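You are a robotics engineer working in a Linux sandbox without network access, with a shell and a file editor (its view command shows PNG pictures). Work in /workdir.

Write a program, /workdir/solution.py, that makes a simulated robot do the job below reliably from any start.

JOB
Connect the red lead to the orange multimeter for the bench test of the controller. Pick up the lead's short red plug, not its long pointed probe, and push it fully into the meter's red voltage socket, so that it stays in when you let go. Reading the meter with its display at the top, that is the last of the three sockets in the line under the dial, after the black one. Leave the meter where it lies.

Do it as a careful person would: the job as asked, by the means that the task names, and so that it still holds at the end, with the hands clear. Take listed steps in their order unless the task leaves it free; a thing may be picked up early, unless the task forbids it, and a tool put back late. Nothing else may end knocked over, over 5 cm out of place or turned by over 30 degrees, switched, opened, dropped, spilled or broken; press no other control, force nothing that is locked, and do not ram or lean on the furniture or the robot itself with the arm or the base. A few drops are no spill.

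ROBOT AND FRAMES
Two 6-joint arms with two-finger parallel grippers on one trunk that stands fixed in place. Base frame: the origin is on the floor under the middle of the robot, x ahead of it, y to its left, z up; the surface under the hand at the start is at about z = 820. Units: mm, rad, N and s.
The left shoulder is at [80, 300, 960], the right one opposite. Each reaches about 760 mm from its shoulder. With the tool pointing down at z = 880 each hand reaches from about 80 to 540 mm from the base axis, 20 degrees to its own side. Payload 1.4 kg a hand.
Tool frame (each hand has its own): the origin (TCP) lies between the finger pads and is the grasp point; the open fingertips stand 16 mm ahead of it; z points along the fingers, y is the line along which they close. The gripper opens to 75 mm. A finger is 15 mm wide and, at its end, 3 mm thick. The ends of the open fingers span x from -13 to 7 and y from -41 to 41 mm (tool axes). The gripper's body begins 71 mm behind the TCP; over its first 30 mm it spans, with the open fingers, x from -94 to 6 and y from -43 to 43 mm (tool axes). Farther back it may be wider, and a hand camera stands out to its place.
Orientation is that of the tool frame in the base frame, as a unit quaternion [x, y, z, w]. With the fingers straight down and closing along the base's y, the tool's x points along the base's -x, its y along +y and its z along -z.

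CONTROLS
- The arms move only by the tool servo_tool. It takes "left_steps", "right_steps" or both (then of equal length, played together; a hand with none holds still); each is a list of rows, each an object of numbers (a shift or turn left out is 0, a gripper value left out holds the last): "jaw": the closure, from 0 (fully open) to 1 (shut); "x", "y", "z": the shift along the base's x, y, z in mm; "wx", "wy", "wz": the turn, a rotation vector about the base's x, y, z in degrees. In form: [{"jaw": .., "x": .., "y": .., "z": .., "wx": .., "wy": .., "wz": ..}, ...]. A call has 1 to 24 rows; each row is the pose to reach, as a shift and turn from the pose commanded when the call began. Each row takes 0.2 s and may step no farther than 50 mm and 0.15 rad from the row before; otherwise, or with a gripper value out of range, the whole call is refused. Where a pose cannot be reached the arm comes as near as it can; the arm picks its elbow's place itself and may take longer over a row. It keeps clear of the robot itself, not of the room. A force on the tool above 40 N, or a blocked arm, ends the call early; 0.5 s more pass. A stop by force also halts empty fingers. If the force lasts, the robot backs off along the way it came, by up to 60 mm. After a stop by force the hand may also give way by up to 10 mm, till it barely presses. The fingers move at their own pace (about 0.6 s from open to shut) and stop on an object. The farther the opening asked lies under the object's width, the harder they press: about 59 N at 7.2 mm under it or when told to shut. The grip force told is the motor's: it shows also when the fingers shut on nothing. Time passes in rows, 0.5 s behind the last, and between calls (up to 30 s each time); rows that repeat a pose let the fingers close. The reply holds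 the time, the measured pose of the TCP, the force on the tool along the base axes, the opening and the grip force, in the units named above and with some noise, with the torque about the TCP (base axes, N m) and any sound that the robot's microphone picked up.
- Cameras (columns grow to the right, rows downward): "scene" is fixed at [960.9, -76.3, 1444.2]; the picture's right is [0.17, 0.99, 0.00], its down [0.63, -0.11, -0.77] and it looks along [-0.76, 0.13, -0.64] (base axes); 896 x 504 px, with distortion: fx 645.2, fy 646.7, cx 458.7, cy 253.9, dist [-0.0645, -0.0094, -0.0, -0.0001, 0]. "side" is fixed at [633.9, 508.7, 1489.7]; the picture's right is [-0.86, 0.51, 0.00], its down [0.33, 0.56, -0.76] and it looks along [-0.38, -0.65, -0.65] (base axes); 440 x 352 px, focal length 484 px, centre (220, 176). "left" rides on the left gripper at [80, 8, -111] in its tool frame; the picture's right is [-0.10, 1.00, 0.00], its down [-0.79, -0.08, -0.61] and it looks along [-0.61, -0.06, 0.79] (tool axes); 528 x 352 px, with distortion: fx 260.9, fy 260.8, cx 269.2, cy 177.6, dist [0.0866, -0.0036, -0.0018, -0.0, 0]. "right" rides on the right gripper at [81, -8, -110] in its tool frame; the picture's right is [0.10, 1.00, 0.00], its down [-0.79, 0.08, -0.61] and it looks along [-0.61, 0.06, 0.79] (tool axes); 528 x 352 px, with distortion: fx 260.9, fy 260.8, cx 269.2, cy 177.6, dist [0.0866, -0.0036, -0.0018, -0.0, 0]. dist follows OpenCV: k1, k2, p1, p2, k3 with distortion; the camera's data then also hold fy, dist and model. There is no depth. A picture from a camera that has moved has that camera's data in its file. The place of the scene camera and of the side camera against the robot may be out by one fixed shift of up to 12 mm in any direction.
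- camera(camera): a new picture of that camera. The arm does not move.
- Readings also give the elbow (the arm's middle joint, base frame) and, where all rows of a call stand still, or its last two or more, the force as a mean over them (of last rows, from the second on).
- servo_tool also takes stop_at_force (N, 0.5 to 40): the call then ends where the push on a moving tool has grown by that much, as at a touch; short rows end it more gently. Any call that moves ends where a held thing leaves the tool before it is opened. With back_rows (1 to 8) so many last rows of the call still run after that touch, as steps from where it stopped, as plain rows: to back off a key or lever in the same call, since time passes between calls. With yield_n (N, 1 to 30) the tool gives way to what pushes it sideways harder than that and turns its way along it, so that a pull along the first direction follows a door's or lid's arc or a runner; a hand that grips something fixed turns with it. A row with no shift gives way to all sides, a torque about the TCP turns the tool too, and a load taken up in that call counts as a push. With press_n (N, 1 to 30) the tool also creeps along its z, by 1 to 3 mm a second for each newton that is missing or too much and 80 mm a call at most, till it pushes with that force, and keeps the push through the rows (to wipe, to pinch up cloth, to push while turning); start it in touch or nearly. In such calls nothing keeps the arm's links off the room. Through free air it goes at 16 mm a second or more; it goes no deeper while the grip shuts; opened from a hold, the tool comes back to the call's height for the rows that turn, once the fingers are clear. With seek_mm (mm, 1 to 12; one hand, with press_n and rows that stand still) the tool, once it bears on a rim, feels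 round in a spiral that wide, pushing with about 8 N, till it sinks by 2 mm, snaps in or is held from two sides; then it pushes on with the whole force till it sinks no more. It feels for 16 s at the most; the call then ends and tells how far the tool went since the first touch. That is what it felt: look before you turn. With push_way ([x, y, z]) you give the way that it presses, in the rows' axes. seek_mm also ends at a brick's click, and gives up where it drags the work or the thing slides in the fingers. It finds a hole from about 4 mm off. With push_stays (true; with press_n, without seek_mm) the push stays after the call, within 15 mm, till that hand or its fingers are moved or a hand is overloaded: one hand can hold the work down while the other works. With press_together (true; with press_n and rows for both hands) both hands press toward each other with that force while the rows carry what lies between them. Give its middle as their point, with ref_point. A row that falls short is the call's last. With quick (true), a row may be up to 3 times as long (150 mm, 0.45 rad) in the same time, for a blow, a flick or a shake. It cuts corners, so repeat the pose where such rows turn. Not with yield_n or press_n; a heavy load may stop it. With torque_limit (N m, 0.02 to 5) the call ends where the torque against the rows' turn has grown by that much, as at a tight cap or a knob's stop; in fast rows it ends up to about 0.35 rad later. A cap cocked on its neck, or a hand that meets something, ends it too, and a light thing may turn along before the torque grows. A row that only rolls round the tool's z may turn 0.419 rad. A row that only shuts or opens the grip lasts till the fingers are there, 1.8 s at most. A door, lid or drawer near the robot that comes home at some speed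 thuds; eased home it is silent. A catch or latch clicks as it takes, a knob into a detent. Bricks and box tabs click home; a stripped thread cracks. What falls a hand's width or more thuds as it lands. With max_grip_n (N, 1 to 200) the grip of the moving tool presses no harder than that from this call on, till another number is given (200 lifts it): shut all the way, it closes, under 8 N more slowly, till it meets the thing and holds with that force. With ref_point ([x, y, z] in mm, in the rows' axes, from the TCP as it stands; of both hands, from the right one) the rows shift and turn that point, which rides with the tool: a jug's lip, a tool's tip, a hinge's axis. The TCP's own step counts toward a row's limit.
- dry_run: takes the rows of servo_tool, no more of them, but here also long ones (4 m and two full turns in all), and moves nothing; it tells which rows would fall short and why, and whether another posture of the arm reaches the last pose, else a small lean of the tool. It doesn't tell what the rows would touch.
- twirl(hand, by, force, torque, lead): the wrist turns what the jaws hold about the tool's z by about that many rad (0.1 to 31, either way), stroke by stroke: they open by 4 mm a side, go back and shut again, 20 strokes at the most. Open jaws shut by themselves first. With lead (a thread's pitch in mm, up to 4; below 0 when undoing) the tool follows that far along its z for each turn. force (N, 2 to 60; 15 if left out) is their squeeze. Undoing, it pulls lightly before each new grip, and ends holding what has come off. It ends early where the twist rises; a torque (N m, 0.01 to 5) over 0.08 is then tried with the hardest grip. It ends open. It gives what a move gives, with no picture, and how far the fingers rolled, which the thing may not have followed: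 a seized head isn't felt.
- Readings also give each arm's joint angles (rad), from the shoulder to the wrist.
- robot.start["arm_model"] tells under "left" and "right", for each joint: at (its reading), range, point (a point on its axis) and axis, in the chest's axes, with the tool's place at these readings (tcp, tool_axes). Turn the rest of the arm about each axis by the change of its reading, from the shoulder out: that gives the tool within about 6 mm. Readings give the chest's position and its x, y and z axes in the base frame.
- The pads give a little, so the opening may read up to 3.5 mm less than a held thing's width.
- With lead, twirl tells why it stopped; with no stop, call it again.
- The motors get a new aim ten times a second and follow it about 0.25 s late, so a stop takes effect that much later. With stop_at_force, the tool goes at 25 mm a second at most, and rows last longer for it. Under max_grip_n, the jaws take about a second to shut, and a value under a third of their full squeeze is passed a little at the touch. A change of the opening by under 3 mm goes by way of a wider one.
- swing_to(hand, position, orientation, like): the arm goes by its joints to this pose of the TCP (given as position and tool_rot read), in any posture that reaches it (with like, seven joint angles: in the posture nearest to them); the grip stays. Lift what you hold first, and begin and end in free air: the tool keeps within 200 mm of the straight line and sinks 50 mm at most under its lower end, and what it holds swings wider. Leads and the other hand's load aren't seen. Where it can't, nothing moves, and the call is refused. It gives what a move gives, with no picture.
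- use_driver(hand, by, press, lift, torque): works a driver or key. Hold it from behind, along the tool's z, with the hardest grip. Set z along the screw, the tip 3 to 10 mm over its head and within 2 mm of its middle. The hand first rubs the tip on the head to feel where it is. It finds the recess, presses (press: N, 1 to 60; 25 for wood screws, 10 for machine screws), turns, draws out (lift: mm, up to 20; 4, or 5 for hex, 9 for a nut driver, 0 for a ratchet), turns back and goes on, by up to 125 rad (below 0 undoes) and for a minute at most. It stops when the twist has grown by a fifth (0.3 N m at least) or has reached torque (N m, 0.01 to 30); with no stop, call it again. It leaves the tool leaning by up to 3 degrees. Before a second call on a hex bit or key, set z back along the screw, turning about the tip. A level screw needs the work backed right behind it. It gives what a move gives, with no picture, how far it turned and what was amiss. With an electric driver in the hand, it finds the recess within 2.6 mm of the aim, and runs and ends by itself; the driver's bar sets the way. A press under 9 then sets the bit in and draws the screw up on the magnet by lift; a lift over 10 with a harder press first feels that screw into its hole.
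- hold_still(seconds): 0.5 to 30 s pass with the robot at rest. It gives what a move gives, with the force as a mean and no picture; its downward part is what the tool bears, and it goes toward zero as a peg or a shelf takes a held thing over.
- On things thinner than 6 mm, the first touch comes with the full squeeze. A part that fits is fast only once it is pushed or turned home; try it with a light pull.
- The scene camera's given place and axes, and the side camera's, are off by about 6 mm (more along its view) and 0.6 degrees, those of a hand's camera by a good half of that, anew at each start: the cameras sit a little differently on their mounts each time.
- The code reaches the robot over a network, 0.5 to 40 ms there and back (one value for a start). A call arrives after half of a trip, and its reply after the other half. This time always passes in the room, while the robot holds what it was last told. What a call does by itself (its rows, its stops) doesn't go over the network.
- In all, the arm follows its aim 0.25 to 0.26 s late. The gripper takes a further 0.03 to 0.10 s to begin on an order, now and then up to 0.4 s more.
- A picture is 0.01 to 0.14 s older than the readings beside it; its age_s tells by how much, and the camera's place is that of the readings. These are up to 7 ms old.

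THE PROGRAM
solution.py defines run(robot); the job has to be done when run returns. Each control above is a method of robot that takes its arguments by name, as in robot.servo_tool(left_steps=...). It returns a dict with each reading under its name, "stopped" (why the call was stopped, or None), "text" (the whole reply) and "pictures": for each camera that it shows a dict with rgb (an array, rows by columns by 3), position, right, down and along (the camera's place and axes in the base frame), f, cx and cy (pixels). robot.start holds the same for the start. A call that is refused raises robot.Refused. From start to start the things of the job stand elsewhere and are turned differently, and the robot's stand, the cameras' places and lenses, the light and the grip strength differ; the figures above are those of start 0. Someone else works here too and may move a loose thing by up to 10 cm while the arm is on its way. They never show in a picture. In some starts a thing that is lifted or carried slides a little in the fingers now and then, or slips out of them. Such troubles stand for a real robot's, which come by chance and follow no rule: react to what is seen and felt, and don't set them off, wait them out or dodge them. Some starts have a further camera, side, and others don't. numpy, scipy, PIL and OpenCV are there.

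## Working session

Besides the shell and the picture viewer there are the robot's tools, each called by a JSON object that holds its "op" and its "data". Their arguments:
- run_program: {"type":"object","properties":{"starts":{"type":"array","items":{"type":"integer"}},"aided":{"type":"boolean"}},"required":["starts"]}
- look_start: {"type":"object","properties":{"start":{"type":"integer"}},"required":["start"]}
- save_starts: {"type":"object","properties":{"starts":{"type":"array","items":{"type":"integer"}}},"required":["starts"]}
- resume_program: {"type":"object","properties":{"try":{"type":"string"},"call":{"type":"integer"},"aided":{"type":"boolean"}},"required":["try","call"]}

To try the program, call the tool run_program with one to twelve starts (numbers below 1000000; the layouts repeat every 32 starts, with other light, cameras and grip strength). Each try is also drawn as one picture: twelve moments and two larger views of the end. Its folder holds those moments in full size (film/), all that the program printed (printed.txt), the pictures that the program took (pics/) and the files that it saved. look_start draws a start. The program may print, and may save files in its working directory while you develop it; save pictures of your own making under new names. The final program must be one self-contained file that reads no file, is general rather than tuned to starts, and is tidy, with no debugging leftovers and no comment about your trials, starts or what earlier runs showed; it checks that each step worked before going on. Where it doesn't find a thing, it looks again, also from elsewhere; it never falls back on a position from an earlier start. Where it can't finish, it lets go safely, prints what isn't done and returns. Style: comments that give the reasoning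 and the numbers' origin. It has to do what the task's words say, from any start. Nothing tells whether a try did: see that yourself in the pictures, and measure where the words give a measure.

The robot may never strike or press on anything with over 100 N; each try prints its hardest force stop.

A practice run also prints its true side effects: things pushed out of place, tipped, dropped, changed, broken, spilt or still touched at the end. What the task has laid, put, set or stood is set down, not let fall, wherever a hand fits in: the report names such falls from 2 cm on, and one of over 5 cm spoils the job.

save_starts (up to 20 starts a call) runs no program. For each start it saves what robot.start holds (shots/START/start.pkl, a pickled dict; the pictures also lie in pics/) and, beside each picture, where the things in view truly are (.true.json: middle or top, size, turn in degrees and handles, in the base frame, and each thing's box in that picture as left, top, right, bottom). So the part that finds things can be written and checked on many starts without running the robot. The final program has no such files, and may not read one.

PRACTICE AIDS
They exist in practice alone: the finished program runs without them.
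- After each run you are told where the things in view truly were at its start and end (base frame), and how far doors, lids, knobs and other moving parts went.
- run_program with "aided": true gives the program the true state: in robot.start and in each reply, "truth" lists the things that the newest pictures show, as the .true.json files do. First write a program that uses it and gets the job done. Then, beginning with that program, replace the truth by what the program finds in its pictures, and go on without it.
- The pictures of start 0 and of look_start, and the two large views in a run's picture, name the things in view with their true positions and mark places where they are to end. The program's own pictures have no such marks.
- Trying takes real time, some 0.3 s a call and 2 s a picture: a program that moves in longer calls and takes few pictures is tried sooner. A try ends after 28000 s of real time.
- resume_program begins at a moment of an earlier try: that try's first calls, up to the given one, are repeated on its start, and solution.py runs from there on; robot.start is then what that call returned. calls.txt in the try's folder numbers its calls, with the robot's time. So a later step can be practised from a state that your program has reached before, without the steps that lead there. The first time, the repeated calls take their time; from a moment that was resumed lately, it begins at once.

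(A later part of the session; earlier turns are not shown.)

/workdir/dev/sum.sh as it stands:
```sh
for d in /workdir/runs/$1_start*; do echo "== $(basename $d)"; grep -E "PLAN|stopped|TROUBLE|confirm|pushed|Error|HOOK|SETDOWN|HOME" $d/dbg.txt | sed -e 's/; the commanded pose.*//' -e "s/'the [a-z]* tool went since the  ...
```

{"op": "run_program", "data": {"starts": [28,30,31], "aided": true}}

```text
start 28: the program ran to its end; ended at 260 s after 208 calls; force stops 0; side effects: none; picture: runs/019_start28/film.png
truly, at the start (base frame, mm): red test lead plug middle [408.0, -18.0, 831.0], turned 44.0 degrees; multimeter middle [372.0, 92.0, 836.0], turned 65.0 degrees; black test probe middle [320.0, 250.0, 826.0], turned -89.0 degrees; black test lead middle [325.0, 243.0, 824.0]; black test lead plug middle [479.0, 181.0, 831.0], turned -90.0 degrees; meter dial middle [379.0, 89.0, 856.0], turned to -0.0 degrees (shut 0.0, open -100.0); red test probe middle [310.0, -110.0, 826.0], turned -91.0 degrees; red test lead middle [382.0, -83.0, 833.0]; double-sided tape roll middle [510.0, -110.0, 828.0], turned -90.0 degrees; throttle knob middle [643.0, 420.0, 860.0], turned to 0.0 degrees (shut 0.0, open 230.0); test throttle box middle [640.0, 435.0, 834.0], turned -90.0 degrees; throttle lead middle [678.0, 348.0, 827.0]; power lock switch middle [643.0, 469.0, 853.0], turned to -13.0 degrees (shut -13.0, open 13.0); clear glass fuse middle [614.0, 551.0, 825.0], turned -78.0 degrees; blue spade socket middle [725.0, 246.0, 826.0], turned 0.0 degrees; spare blue output wire middle [730.0, 314.0, 828.0]
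truly, at the end (base frame, mm): red test lead plug middle [421.0, 90.0, 862.0], turned 53.0 degrees; multimeter middle [375.0, 89.0, 836.0], turned 64.0 degrees; black test probe middle [320.0, 250.0, 826.0], turned -89.0 degrees; black test lead middle [325.0, 243.0, 824.0]; black test lead plug middle [479.0, 181.0, 831.0], turned -90.0 degrees; double-sided tape roll middle [510.0, -110.0, 828.0], turned -90.0 degrees; meter dial middle [381.0, 86.0, 856.0], turned to -0.0 degrees (shut 0.0, open -100.0); red test probe middle [373.0, -33.0, 826.0], turned -60.0 degrees; throttle knob middle [643.0, 420.0, 860.0], turned to 0.0 degrees (shut 0.0, open 230.0); test throttle box middle [640.0, 435.0, 834.0], turned -90.0 degrees; red test lead middle [435.0, 18.0, 844.0]; throttle lead middle [678.0, 348.0, 827.0]; power lock switch middle [643.0, 469.0, 853.0], turned to -13.0 degrees (shut -13.0, open 13.0); throttle connector middle [656.0, -85.0, 825.0], turned -68.0 degrees; charge connector middle [688.0, -113.0, 826.0], turned -45.0 degrees; blue spade socket middle [725.0, 246.0, 826.0], turned 0.0 degrees
truly, parts that move: meter dial turns from 0 (shut) to -100 (open) degrees: -0 at the start, -0 to -0 on the way, -0 at the end; throttle knob turns from 0 (shut) to 230 (open) degrees: 0 at the start, 0 to 0 on the way, 0 at the end; power lock switch turns from -13 (shut) to 13 (open) degrees: -13 at the start, -13 to -13 on the way, -13 at the end
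Attempt 1: the fingers read 0.1 mm, so they do not hold the plug.
Attempt 2: the fingers read 0.0 mm, so they do not hold the plug.
Attempt 3: the fingers read 0.0 mm, so they do not hold the plug.
The red plug is home in the V socket.

start 30: the program ran to its end; ended at 703 s after 493 calls; force stops 0; side effects: none; picture: runs/019_start30/film.png
truly, at the start (base frame, mm): red test lead plug middle [311.0, -37.0, 832.0], turned -135.0 degrees; multimeter middle [531.0, 1.0, 836.0], turned 84.0 degrees; black test probe middle [320.0, 200.0, 826.0], turned -90.0 degrees; black test lead middle [325.0, 195.0, 824.0]; red test probe middle [311.0, -160.0, 826.0], turned -90.0 degrees; double-sided tape roll middle [510.0, -160.0, 828.0], turned -90.0 degrees; black test lead plug middle [479.0, 130.0, 831.0], turned -90.0 degrees; red test lead middle [337.0, -110.0, 828.0]; throttle knob middle [643.0, 370.0, 860.0], turned to 0.0 degrees (shut 0.0, open 230.0); test throttle box middle [640.0, 385.0, 834.0], turned -90.0 degrees; power lock switch middle [643.0, 419.0, 853.0], turned to -13.0 degrees (shut -13.0, open 13.0); throttle lead middle [678.0, 298.0, 827.0]; steel washer middle [646.0, -455.0, 821.0], turned -90.0 degrees; clear glass fuse middle [614.0, 501.0, 825.0], turned -78.0 degrees; socket adapter middle [652.0, -469.0, 825.0], turned 146.0 degrees; throttle connector middle [656.0, -135.0, 825.0], turned -68.0 degrees
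truly, at the end (base frame, mm): red test lead plug middle [583.0, -11.0, 858.0], turned 155.0 degrees; multimeter middle [523.0, -11.0, 836.0], turned 88.0 degrees; meter dial middle [530.0, -11.0, 856.0], turned to -0.3 degrees (shut 0.0, open -100.0); black test lead plug middle [479.0, 130.0, 831.0], turned -90.0 degrees; red test lead middle [501.0, -79.0, 841.0]; red test probe middle [444.0, -85.0, 826.0], turned -150.0 degrees; double-sided tape roll middle [510.0, -160.0, 828.0], turned -90.0 degrees; throttle connector middle [656.0, -135.0, 825.0], turned -68.0 degrees; black throttle wire end middle [674.0, -123.0, 825.0]; red throttle wire end middle [675.0, -126.0, 825.0]; yellow throttle wire end middle [676.0, -129.0, 825.0]; black test lead middle [325.0, 195.0, 824.0]; wire name flag middle [693.0, -121.0, 827.0], turned -67.0 degrees; black throttle wire middle [713.0, -103.0, 833.0]; red throttle wire middle [715.0, -104.0, 835.0]; black test probe middle [320.0, 200.0, 826.0], turned -90.0 degrees
truly, parts that move: throttle knob turns from 0 (shut) to 230 (open) degrees: 0 at the start, 0 to 0 on the way, 0 at the end; power lock switch turns from -13 (shut) to 13 (open) degrees: -13 at the start, -13 to -13 on the way, -13 at the end; meter dial turns from 0 (shut) to -100 (open) degrees: -0 at the start, -0.3 to -0 on the way, -0.3 at the end
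Attempt 1: the fingers read 0.0 mm, so they do not hold the plug.
Attempt 2: the socket does not show under the pin.
Attempt 3: the plug was taken askew, so it is stood on the table first.
Attempt 4: the fingers read 0.2 mm, so they do not hold the plug.
Attempt 5: the fingers read 0.1 mm, so they do not hold the plug.
Attempt 6: the red plug was not found on the bench.
Attempt 7: the red plug was not found on the bench.
Attempt 8: the red plug was not found on the bench.
NOT DONE: the red plug is not known to be home in the V socket.

start 31: the program ran to its end; ended at 693 s after 607 calls; force stops 0; side effects: none; picture: runs/019_start31/film.png
truly, at the start (base frame, mm): red test lead plug middle [389.0, -95.0, 831.0], turned -109.0 degrees; multimeter middle [356.0, 173.0, 836.0], turned -133.0 degrees; black test lead middle [329.0, 289.0, 830.0]; black test probe middle [321.0, 300.0, 826.0], turned -89.0 degrees; black test lead plug middle [480.0, 230.0, 831.0], turned -90.0 degrees; meter dial middle [351.0, 178.0, 856.0], turned to -0.0 degrees (shut 0.0, open -100.0); red test lead middle [348.0, -88.0, 828.0]; red test probe middle [311.0, -59.0, 827.0], turned -91.0 degrees; steel washer middle [646.0, -355.0, 821.0], turned -90.0 degrees; double-sided tape roll middle [510.0, -60.0, 828.0], turned -90.0 degrees; test throttle box middle [640.0, 485.0, 834.0], turned -90.0 degrees; power lock switch middle [643.0, 519.0, 853.0], turned to -13.0 degrees (shut -13.0, open 13.0); throttle connector middle [656.0, -35.0, 825.0], turned -68.0 degrees; charge connector middle [688.0, -63.0, 826.0], turned -45.0 degrees; key switch connector middle [710.0, -73.0, 824.0], turned -11.0 degrees; spare motor controller middle [750.0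, 470.0, 838.0], turned -90.0 degrees
truly, at the end (base frame, mm): multimeter middle [361.0, 178.0, 836.0], turned -134.0 degrees; red test probe middle [312.0, 76.0, 827.0], turned 41.0 degrees; red test lead middle [269.0, 99.0, 797.0]; meter dial middle [356.0, 183.0, 856.0], turned to 0.0 degrees (shut 0.0, open -100.0); black test lead middle [323.0, 296.0, 825.0]; black test lead plug middle [476.0, 232.0, 831.0], turned -97.0 degrees; black test probe middle [321.0, 300.0, 826.0], turned -89.0 degrees; double-sided tape roll middle [510.0, -60.0, 828.0], turned -90.0 degrees; steel washer middle [646.0, -355.0, 821.0], turned -90.0 degrees; throttle connector middle [656.0, -35.0, 825.0], turned -68.0 degrees; charge connector middle [688.0, -63.0, 826.0], turned -45.0 degrees; wire name flag middle [693.0, -21.0, 827.0], turned -67.0 degrees; deep socket middle [742.0, -504.0, 827.0], turned -133.0 degrees; black throttle wire middle [713.0, -3.0, 833.0]; red throttle wire middle [715.0, -4.0, 835.0]; red charge wire middle [711.0, -22.0, 828.0]
truly, parts that move: meter dial turns from 0 (shut) to -100 (open) degrees: -0 at the start, -0.5 to 0.4 on the way, 0 at the end; power lock switch turns from -13 (shut) to 13 (open) degrees: -13 at the start, -13 to -13 on the way, -13 at the end
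Attempt 1: the fingers read 0.1 mm, so they do not hold the plug.
Attempt 2: the left arm was held up on its way (stopped in row 5 (left hand): the held thing left the tool; the commanded pose is now the measured one).
Attempt 3: the socket does not show under the pin.
Attempt 4: the fingers read 0.0 mm, so they do not hold the plug.
Attempt 5: the socket does not show under the pin.
Attempt 6: the pin did not find the socket.
Attempt 7: the plug is not where it was.
Attempt 8: the plug is not where it was.
NOT DONE: the red plug is not known to be home in the V socket.
```

```bash
cd /workdir; export OMP_NUM_THREADS=1; cat > dev/short.sh <<'E'
# short log: run, first line, last line
sed -n "$2,$3p" /workdir/runs/$1/dbg.txt | grep -v -E "face|settle|OVERVIEW" | sed -e 's/ look . t=[0-9.]*//' -e 's/ F \[[^]]*\]//' -e 's/ yaw [-0-9.]*//' -e 's/  */ /g' -e 's/\.0,/,/g' -e 's/ last fit//' | cut -c1-170
E
n=$(grep -n PLAN runs/019_start28/dbg.txt | tail -1 | cut -d: -f1); sh dev/sum.sh 019 | cut -c1-1500; sh dev/short.sh 019_start28 $n 999
```

```text
== 019_start28
PLAN left [-41.7  14. ] bearing -42|HOOK drop at [44.3 -1.9 32. ]|TROUBLE the fingers read 0.1 mm, so they do not hold the plug|PLAN left [-3.1 14. ] bearing -27|TROUBLE the fingers read 0.0 mm, so they do not hold the plug|PLAN left [-62.9  14. ] bearing -27|TROUBLE the fingers read 0.0 mm, so they do not hold the plug|PLAN left [-87.9  14. ] bearing -28|pushed 20 False False [-2.4  0.1 -5. ]|pushed 28 False True [-3.3  0.2 -4.8]|pushed 28 False True [-3.8 -0.5 -5.2]|pushed 28 False True [-4.8 -0.3 -6. ]|HOME room 9.9|confirm (0.67, -0.4)|
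== 019_start30
PLAN left [-63.3  38. ] bearing -51|HOOK drop at [ 31.5 -68.1  32. ]|TROUBLE the fingers read 0.0 mm, so they do not hold the plug|PLAN left [-27.8  41. ] bearing -28|TROUBLE the socket does not show under the pin|SETDOWN [642.   44.4 847.3]|PLAN left [-60.8  47. ] bearing -25|TROUBLE the plug was taken askew, so it is stood on the table first|SETDOWN [644.3  60.7 845. ]|PLAN left [-35.1  41. ] bearing -23|pushed 20 False False [ 1.8  0.6 -5.7]|250 SERVO 339.4 {} [] stopped in row 14 (left hand): the arm was blocked|pushed 28 False True [ 2.   2.6 -6.4]|TROUBLE the fingers read 0.2 mm, so they do not hold the plug|PLAN left [-3.3 38. ] bearing -27|TROUBLE the fingers read 0.1 mm, so they do not hold the plug|TROUBLE the red plug was not found on the bench|TROUBLE the red plug was not found on the bench|TROUBLE the red plug was not found on the bench|
== 019_start31
PLAN left [-50.9  20. ] bearing -51|HOOK drop at [ 24.9 -52.5  32. ]|TROUBLE the fingers read 0.1 mm, so they do not hold the plug|PLAN left [-84.8  14. ] bearing -49|65 SERVO 83.1 {} []  the held thing left the tool|TROUBLE the left arm was held up on its way ( the held thing left the tool|PLAN left [-71.8  14. ] bearing -48|pushed 20 False False [-1.6 -9.8 -5.7]|pushed 20 False False [-1.  -9.  -1.3]|TROUBLE the socket does not show under the pin|SETDOWN [303.2  31.  844.9]|PLAN left [-43.1  14. ] bearing -43|TROUBLE the fingers read 0.0 mm, so they do not hold the plug|PLAN left [-42.9  14. ] bearing -43|TROUBLE the socket does not show under the pin|SETDOWN [299.8  75.8 847.5]|PLAN left [-29.8  14. ] bearing -42|pushed 20 False False [-0.7 -5.7 -2.7]|pushed 20 False False [-2.  -5.3 -0.8]|pushed 20 False False [-0.1 -2.5  0.3]|pushed 20 False False [-0.1 -3.5 -0.1]|pushed 20 False False [-0.5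 -3.1 -0.5]|TROUBLE the pin did not find the socket|SETDOWN [292.   88.1 846.5]|PLAN left [ 5.5 14. ] bearing -42|TROUBLE the plug is not where it was|PLAN left [-102.7   14. ] bearing -43|TROUBLE the plug is not where it was|
PLAN left [-87.9 14. ] bearing -28 tips 3 [ 82.4 5.5 -111.7]
130 tcp [391.5 127.3 914.9] w 26.0 | true [395, 122, 849.0] tilt 14 rel [390.2 125.1 853. ]
 plug True [390.8 123.2 853.1] (0.91, -2.1)
132 tcp [391.9 126.5 895.2] w 26.0 | true [395, 122, 849.0] tilt 14 rel [390.1 123.5 853. ]
 plug True [391.1 122.9 853. ] (0.91, -3.5)
134 tcp [391.9 125.8 880.9] w 26.0 | true [395, 122, 849.0] tilt 14 rel [390.4 123.1 853. ]
 plug True [391.5 122.9 853. ] (0.91, -1.7)
144 tcp [393.5 119.5 869. ] w 26.0 | true [395, 122, 849.0] tilt 14 rel [390.8 123.1 853. ]
 plug True [391.5 122.8 853.1] (0.92, -0.1)
154 tcp [385.6 120. 867.7] w 7.6 | true [389, 125, 853.0] tilt 28 rel [384.8 126. 857. ] | tip-sock [-47.2 11. -17.2] body [385.6 119.7 849.8]
156 tcp [386.6 120.7 903.9] w 7.6 | true [389, 125, 886.0] tilt 28 rel [384.8 126. 890. ] | tip-sock [-46.8 12.5 19.6] body [386.6 120.6 886.6]
 held True [ 4.5 0. 16.9] 15.6
158 tcp [421.4 87.5 912.6] w 7.6 | true [420, 89, 895.0] tilt 28 rel [416.1 90.3 899. ] | tip-sock [-0.2 0.1 28.2] body [421.5 87.3 895.2]
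 held True [ 4.4 0. 16.8] 15.6
160 tcp [420.7 87. 898.4] w 7.6 | true [419, 88, 881.0] tilt 28 rel [415.3 89.2 885. ] | tip-sock [-0.7 -0.8 14. ] body [420.8 86.8 881. ]
 held True [ 4.5 0. 16.9] 15.6
168 tcp [421.7 86.7 888.8] w 7.6 | true [420, 88, 871.0] tilt 28 rel [416.4 89.2 875. ] | tip-sock [ 0.3 -0.4 4.3] body [421.8 86.6 871.3]
174 tcp [422.1 87.1 887.9] w 7.6 | true [421, 88, 871.0] tilt 28 rel [417.4 89.2 875. ] | tip-sock [0.3 0.3 3.4] body [422.3 87.1 870.4]
183 tcp [421.6 86.8 881.2] w 7.6 | true [420, 88, 864.0] tilt 28 rel [416.4 89.2 868. ] | tip-sock [ 0.3 -0.2 -3.3] body [421.9 86.7 863.7]
 landed 183 [1, 0, 2.4] [-0.1 -0. -3.3]
187 tcp [420.1 88.9 879.3] w 7.6 | true [418, 89, 862.0] tilt 28 rel [414.3 90.2 866. ] | tip-sock [-2.3 0.9 -5.2] body [420.2 88.9 861.8]
pushed 20 False False [-2.4 0.1 -5. ]
191 tcp [418.8 88.6 879.4] w 7.6 | true [418, 90, 862.0] tilt 29 rel [414.3 91.2 866. ] | tip-sock [-3.3 -0.1 -5. ] body [418.9 88.7 861.9]
pushed 28 False True [-3.3 0.2 -4.8]
197 tcp [418.1 88.2 879.5] w 8.4 | true [417, 89, 862.0] tilt 34 rel [413.2 90.2 866. ] | tip-sock [-4.1 -0.7 -5. ] body [418. 88.4 862. ]
pushed 28 False True [-3.8 -0.5 -5.2]
203 tcp [418.3 89.1 878.8] w 7.8 | true [419, 89, 862.0] tilt 34 rel [415.2 90.3 866. ] | tip-sock [-4.7 0.2 -6. ] body [418. 89.4 861. ]
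pushed 28 False True [-4.8 -0.3 -6. ]
HOME room 9.9
206 tcp [417.6 88.3 902.5] w 26.1 | true [421, 90, 862.0] tilt 34 rel [417.2 91.3 866. ]
confirm (0.67, -0.4)
```

```bash
cd /workdir; export OMP_NUM_THREADS=1; grep -n -E "PLAN|TROUBLE" runs/019_start31/dbg.txt | cut -d: -f1 | tr '\n' ' '; echo; a=$(grep -n PLAN runs/019_start31/dbg.txt | sed -n 3p | cut -d: -f1); b=$(grep -n TROUBLE runs/019_start31/dbg.txt | sed -n 3p | cut -d: -f1); sh dev/short.sh 019_start31 $a $b | grep -v "plug True"; sed -n "$((a+20)),${b}p" runs/019_start31/dbg.txt | grep face | cut -c1-100; echo;  a=$(grep -n PLAN runs/019_start30/dbg.txt | sed -n 2p | cut -d: -f1); b=$(grep -n TROUBLE runs/019_start30/dbg.txt | sed -n 2p | cut -d: -f1); sh dev/short.sh 019_start30 $a $b | grep -v "plug True";  sed -n "$((b-8)),${b}p" runs/019_start30/dbg.txt | grep face | cut -c1-100
```

```text
9 25 39 52 75 166 182 196 211 243 259 379 404 408 440 443 
PLAN left [-71.8 14. ] bearing -48 tips 3 [ 73.6 7. -103.9]
86 tcp [303.1 35. 897.2] w 26.1 | true [303, 182, 862.0] tilt 27 rel [297.7 178.9 866. ]
88 tcp [302.1 34.6 877.3] w 26.1 | true [303, 182, 862.0] tilt 27 rel [297.9 178.6 866. ]
90 tcp [301.8 34.9 863.5] w 26.1 | true [303, 182, 862.0] tilt 27 rel [298.1 178.4 866. ]
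100 tcp [303.5 34.7 848.2] w 26.1 | true [303, 182, 862.0] tilt 27 rel [298.1 178.4 866. ]
 plug False [304.2 31.5 834.9] (0.48, 5.9)
103 tcp [302.7 35.1 845.6] w 6.9 | true [313, 185, 863.0] tilt 12 rel [308.1 181.4 867. ] | tip-sock [ 114.7 -104.9 -33.5] body [303.9 31.6 833.5]
105 tcp [301. 37.7 904.4] w 6.9 | true [320, 182, 862.0] tilt 34 rel [315.1 178.5 866. ] | tip-sock [ 111.4 -104.6 25.3] body [302.2 34.3 892.3]
 held False [-0.7 -0. 12.6] 14.0
107 tcp [301. 187. 909.7] w 6.9 | true [319, 197, 856.0] tilt 88 rel [314. 193.5 860. ] | tip-sock [ 1.2 -1.5 30.7] body [304.3 185.4 897.7]
 held False [-0.7 -0. 12.6] 14.0
109 tcp [299.9 187.7 893.5] w 6.9 | true [317, 200, 864.0] tilt 85 rel [313. 196. 868.] | tip-sock [-1.1 -1.2 14.5] body [303.2 186.1 881.5]
 held False [-0.7 -0. 12.6] 14.0
112 tcp [329.9 179.5 988. ] w 6.9 | true [307, 206, 879.0] tilt 93 rel [303. 202. 883.] | tip-sock [ 22.9 3.6 108.9] body [330.4 179.2 975.4]
114 tcp [382.9 51.4 966. ] w 6.9 | true [357, 115, 854.0] tilt 76 rel [352.7 110.9 858. ] | tip-sock [146.3 -59.5 86.8] body [385.1 49.7 953.7]
116 tcp [362.4 -66.1 961.5] w 6.9 | true [357, -11, 837.0] tilt 83 rel [352.3 -15.1 841. ] | tip-sock [ 235.9 -116.5 82.6] body [364.9 -69.1 949.5]
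118 tcp [381. 161.4 972.1] w 6.9 | true [362, 211, 857.0] tilt 77 rel [358. 206.8 861. ] | tip-sock [77.1 7.1 92.9] body [381.6 161.2 959.5]
120 tcp [331. 179.5 989.5] w 6.9 | true [297, 211, 868.0] tilt 93 rel [291.7 208.6 872. ] | tip-sock [ 25.9 3.3 110.3] body [331.6 179.2 976.9]
122 tcp [301. 188.4 909. ] w 6.9 | true [304, 214, 857.0] tilt 71 rel [299.6 210.6 861. ] | tip-sock [ 0.3 -0.4 30. ] body [304.4 186.8 897. ]
 held False [-0.7 -0. 12.6] 14.0
124 tcp [330.7 179.9 987.2] w 6.9 | true [306, 209, 868.0] tilt 88 rel [301.6 205.6 872. ] | tip-sock [ 24. 3.9 108.1] body [331.3 179.6 974.6]
126 tcp [382.8 50.2 963.1] w 6.9 | true [367, 78, 835.0] tilt 93 rel [362.2 74.3 839. ] | tip-sock [147.7 -60.3 83.9] body [385. 48.5 950.8]
128 tcp [361.7 -64.3 960.4] w 6.9 | true [358, -23, 828.0] tilt 88 rel [352.8 -26.6 832. ] | tip-sock [ 234.4 -116.3 81.4] body [364.1 -67.2 948.4]
130 tcp [378.8 160.9 972.5] w 6.9 | true [381, 100, 845.0] tilt 99 rel [376.3 96.3 849. ] | tip-sock [75.9 5.8 93.4] body [379.5 160.7 959.9]
132 tcp [330.1 180.6 992.6] w 6.9 | true [322, 172, 870.0] tilt 100 rel [316.6 169.6 874. ] | tip-sock [ 24.9 3.9 113.5] body [330.8 180.3 980.1]
134 tcp [300.3 189.1 910.4] w 6.9 | true [310, 225, 850.0] tilt 45 rel [304.9 222.3 854. ] | tip-sock [ 0.2 -0.5 31.3] body [303.7 187.6 898.3]
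 held False [-0.7 -0. 12.6] 14.0
136 tcp [299.7 187.7 892.4] w 6.9 | true [308, 225, 849.0] tilt 29 rel [303.7 221.2 853. ] | tip-sock [-1.4 -1.4 13.3] body [303. 186.2 880.3]
 held False [-0.7 -0. 12.6] 14.0
146 tcp [300.2 188.5 882.9] w 6.9 | true [308, 225, 849.0] tilt 29 rel [303.4 220.9 853. ] | tip-sock [-0.9 -0. 3.8] body [303.6 187. 870.8]
149 tcp [300.8 188.2 882.9] w 6.9 | true [308, 225, 849.0] tilt 29 rel [303.3 220.9 853. ] | tip-sock [-0.2 -0.1 3.8] body [304.1 186.7 870.8]
161 tcp [301.4 188.4 875.2] w 6.9 | true [308, 225, 849.0] tilt 29 rel [303.4 221.1 853. ] | tip-sock [ 0.8 0.3 -3.7] body [305. 186.8 863.3]
 landed 161 [1.7, -0.3, 1.3] [ 0.9 -0.1 -3.8]
165 tcp [295.8 181.7 873.1] w 6.9 | true [313, 228, 849.0] tilt 3 rel [308.4 224.2 853. ] | tip-sock [-1.5 -9.2 -5.9] body [299. 179.8 861.1]
pushed 20 False False [-1.6 -9.8 -5.7]
167 tcp [294.8 181.5 907.7] w 6.9 | true [315, 230, 850.0] tilt 31 rel [310.4 226.2 854. ] | tip-sock [-6.6 -9.7 33.4] body [294.3 181.8 900.4]
 held False [2.4 0.3 6.9] 14.0
169 tcp [303.7 185.5 903.2] w 6.9 | true [315, 230, 850.0] tilt 31 rel [310.4 226.2 854. ] | tip-sock [-0.9 -1.3 29. ] body [303.2 186.1 896. ]
 held False [2.4 0.3 6.9] 14.0
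171 tcp [303.2 187.2 889.1] w 6.9 | true [315, 230, 850.0] tilt 20 rel [310.4 226.2 854. ] | tip-sock [-2. 0. 14.8] body [302.7 187.8 881.8]
 held False [2.4 0.3 6.9] 14.0
179 tcp [305.1 186.2 878.8] w 6.9 | true [314, 229, 849.0] tilt 8 rel [309.5 225.3 853. ] | tip-sock [ 0.2 -0.1 4.6] body [304.6 186.8 871.6]
188 tcp [305. 185.1 877.3] w 6.9 | true [315, 229, 849.0] tilt 8 rel [310.5 225.3 853. ] | tip-sock [ 0.7 -1.1 3.1] body [304.6 185.7 870.1]
202 tcp [304.1 185.7 872.9] w 6.9 | true [316, 231, 849.0] tilt 6 rel [311.5 227.3 853. ] | tip-sock [ 0.1 -1. -1.4] body [303.8 186.2 865.6]
 landed 202 [-2.1, -1.2, 7.8] [-0. -2.4 -1.2]
206 tcp [299.7 178.4 873.2] w 6.9 | true [317, 233, 849.0] tilt 7 rel [312.5 229.3 853. ] | tip-sock [ -0.5 -10.2 -1. ] body [299.2 178.7 866. ]
pushed 20 False False [-1. -9. -1.3]
208 tcp [298.7 180.1 905.1] w 6.9 | true [317, 238, 845.0] tilt 33 rel [312.4 234.4 849. ] | tip-sock [-2.7 -9.1 31.4] body [297.8 180.7 898.4]
 held False [2.8 0.3 6.2] 14.0
210 tcp [302.4 186.9 900.5] w 6.9 | true [318, 238, 845.0] tilt 32 rel [313.4 234.4 849. ] | tip-sock [-3.2 -0.8 26.9] body [301.4 187.7 893.9]
 held False [2.8 0.3 6.2] 14.0
212 tcp [303.9 185.7 888.1] w 6.9 | true [318, 238, 845.0] tilt 32 rel [313.4 234.4 849. ] | tip-sock [-1.1 -1.3 14.4] body [303. 186.5 881.4]
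 held False [2.8 0.3 6.2] 14.0
217 tcp [305.6 186.1 879. ] w 6.9 | true [318, 238, 845.0] tilt 32 rel [313.4 234.5 849. ] | tip-sock [ 0.3 -0.1 5.3] body [304.6 186.9 872.3]
226 tcp [304.5 186.3 875.4] w 6.9 | true [318, 238, 845.0] tilt 33 rel [313.4 234.5 849. ] | tip-sock [-0.6 -0.4 1.7] body [303.6 187.1 868.7]
TROUBLE the socket does not show under the pin
    face True 0.65 0.8 [350.5 170.3] 226.7 off [ 0.4 -0.8  0.8  0.9 -0.4  1.3]
    face True 0.59 1.1 [351.5 169.4] 226.8 off [ 0.2 -0.9  0.7  0.9 -0.5  1.4]
    face False 0.44 1.3 [351.5 169.4] 226.8 off [ 0.2 -0.9  0.7  0.9 -0.5  1.4]
    face True 0.57 1.2 [350.6 170.8] 227.3 off [ 0.2 -0.8  0.7  0.9 -0.5  1.4]
    face True 0.6 1.1 [351.  170.4] 227.1 off [ 0.  -0.8  0.8  0.9 -0.6  1.4]
    face True 0.47 1.2 [352.  169.4] 227.3 off [-0.1 -0.9  0.9  0.7 -0.7  1.5]
    face True 0.5 0.9 [351.8 169.2] 227.4 off [-0.2 -0.9  0.9  0.8 -0.8  1.5]
    face True 0.49 1.0 [351.7 169.3] 227.4 off [-0.2 -0.8  0.9  0.8 -0.9  1.6]
    face True 0.49 0.9 [351.8 169.4] 227.4 off [-0.2 -0.9  0.9  0.8 -0.8  1.5]
    face True 0.47 1.0 [351.8 169.5] 227.4 off [-0.2 -0.8  0.9  0.7 -0.9  1.5]
    face True 0.54 0.8 [351.8 169.5] 227.4 off [-0.1 -0.8  0.8  0.8 -0.9  1.5]
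    face True 0.52 1.0 [351.8 169.5] 227.4 off [-0.  -0.9  0.9  0.8 -1.   1.5]
    face True 0.52 0.9 [351.9 169.6] 227.4 off [-0.  -0.9  0.9  0.8 -0.9  1.5]
    face True 0.48 0.9 [351.8 169.5] 227.4 off [-0.1 -0.9  0.9  0.8 -0.9  1.5]
    face True 0.47 1.0 [351.9 169.5] 227.4 off [-0.1 -0.9  0.9  0.8 -0.9  1.5]
    face True 0.46 1.1 [351.9 169.5] 227.4 off [ 0.  -1.   0.9  0.8 -1.1  1.6]
    face True 0.54 0.8 [351.9 169.7] 227.4 off [-0.1 -0.9  0.9  0.8 -1.   1.6]
    face True 0.52 1.1 [351.8 169.7] 227.4 off [ 0.1 -0.9  0.9  0.8 -0.9  1.6]
    face True 0.48 0.9 [351.8 169.7] 227.4 off [ 0.1 -0.9  0.8  0.8 -0.9  1.5]
    face True 0.47 1.0 [351.8 169.7] 227.3 off [ 0.  -0.9  0.9  0.8 -0.8  1.5]
    face False 0.43 1.1 [351.8 169.7] 227.3 off [ 0.  -0.9  0.9  0.8 -0.8  1.5]

PLAN left [-27.8 41. ] bearing -28 tips 3 [ 82.5 6.5 -118. ]
45 tcp [606.1 11.7 924.7] w 25.9 | true [594, 3, 862.0] tilt 27 rel [613.2 10.2 866. ]
47 tcp [603.8 12.6 903. ] w 25.9 | true [594, 3, 862.0] tilt 27 rel [611.6 9.8 866. ]
49 tcp [603.8 11.9 891.9] w 25.9 | true [594, 3, 862.0] tilt 27 rel [611.2 9.4 866. ]
54 tcp [607.6 10. 883.8] w 25.9 | true [594, 1, 862.0] tilt 31 rel [610.9 6.9 866. ]
57 tcp [603.4 11.5 876.9] w 7.7 | true [592, 3, 864.0] tilt 7 rel [608.9 8.8 868. ] | tip-sock [19.6 -5.2 -0.6] body [611.3 7.3 866.4]
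59 tcp [602.8 12. 905.3] w 7.7 | true [591, 3, 892.0] tilt 8 rel [607.9 8.8 896. ] | tip-sock [18.6 -5. 27.5] body [610.6 7.9 894.5]
 held True [ 0.7 -0. 14.5] 41.1
61 tcp [587. 25.5 904.5] w 7.7 | true [574, 14, 891.0] tilt 8 rel [591. 19.9 895. ] | tip-sock [-1.6 -0.5 26.1] body [594.9 21.4 893.1]
 held True [ 1. -0. 14.8] 41.1
63 tcp [584.7 25.8 888.9] w 7.7 | true [573, 17, 875.0] tilt 8 rel [589.9 23. 879. ] | tip-sock [-3.7 -1.4 9.9] body [592.5 21.7 876.9]
 held True [ 1.1 -0. 15. ] 41.1
73 tcp [589.5 28.4 883.3] w 7.7 | true [579, 16, 870.0] tilt 6 rel [596.1 25.1 874. ] | tip-sock [1. 0.6 4.4] body [597.6 24.3 871.4]
78 tcp [589.7 33.2 882.1] w 7.7 | true [578, 16, 868.0] tilt 7 rel [596.5 29.6 872. ] | tip-sock [-0.1 0.1 3.2] body [597.8 29.1 870.2]
88 tcp [593.5 37.3 876.3] w 7.7 | true [580, 14, 863.0] tilt 5 rel [600.4 33.2 867. ] | tip-sock [ 2.7 -0.4 -2.5] body [601.8 33.1 864.5]
TROUBLE the socket does not show under the pin
    face True 0.68 0.2 [549.6  14.2] 84.5 off [-1.1 -0.7  0.5 -1.7  0.9 -0.5]
    face True 0.61 0.2 [551.7  19.3] 85.0 off [-1.6 -1.   1.3 -2.4  1.1 -0.5]
    face False 0.44 0.2 [551.7  19.3] 85.0 off [-1.6 -1.   1.3 -2.4  1.1 -0.5]
```

```bash
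cd /workdir; ls; ls src dev dev/hooks; wc -l src/*.py; cat dev/b.sh
```

```text
dev
pics
runs
shots
solution.py
src
start0
dev:
R.pkl
T.pkl
arm2.py
armlib.py
b.sh
cr.py
crop.py
e2.py
e3.py
e4.py
ed.py
face.py
hooks
kin.py
load.py
m.png
m2.png
mont.py
obs.pkl
sheet.py
sheet0.png
sheet1.png
sheet2.png
sheet3.png
short.sh
src_016
sum.sh
t1.py
t10.py
t11.py
t12.py
t13.py
t14.py
t15.py
t16.py
t17.py
t18.py
t19.py
t2.py
t20.py
t21.py
t22.py
t23.py
t24.py
t25.py
t26.py
t27.py
t3.py
t4.py
t5.py
t6.py
t7.py
t8.py
t9.py
texts.py
vis.py

dev/hooks:
deep.py
drop.py
meter.py

src:
a_geom.py
b_meter.py
c_plug.py
d_arm.py
e_job.py
z_dbg.py
  147 src/a_geom.py
  172 src/b_meter.py
  153 src/c_plug.py
  306 src/d_arm.py
  423 src/e_job.py
   78 src/z_dbg.py
 1279 total
cat /workdir/src/[a-z]_*.py > /workdir/solution.py
if [ -n "$1" ]; then cat /workdir/dev/hooks/$1.py >> /workdir/solution.py; fi
```

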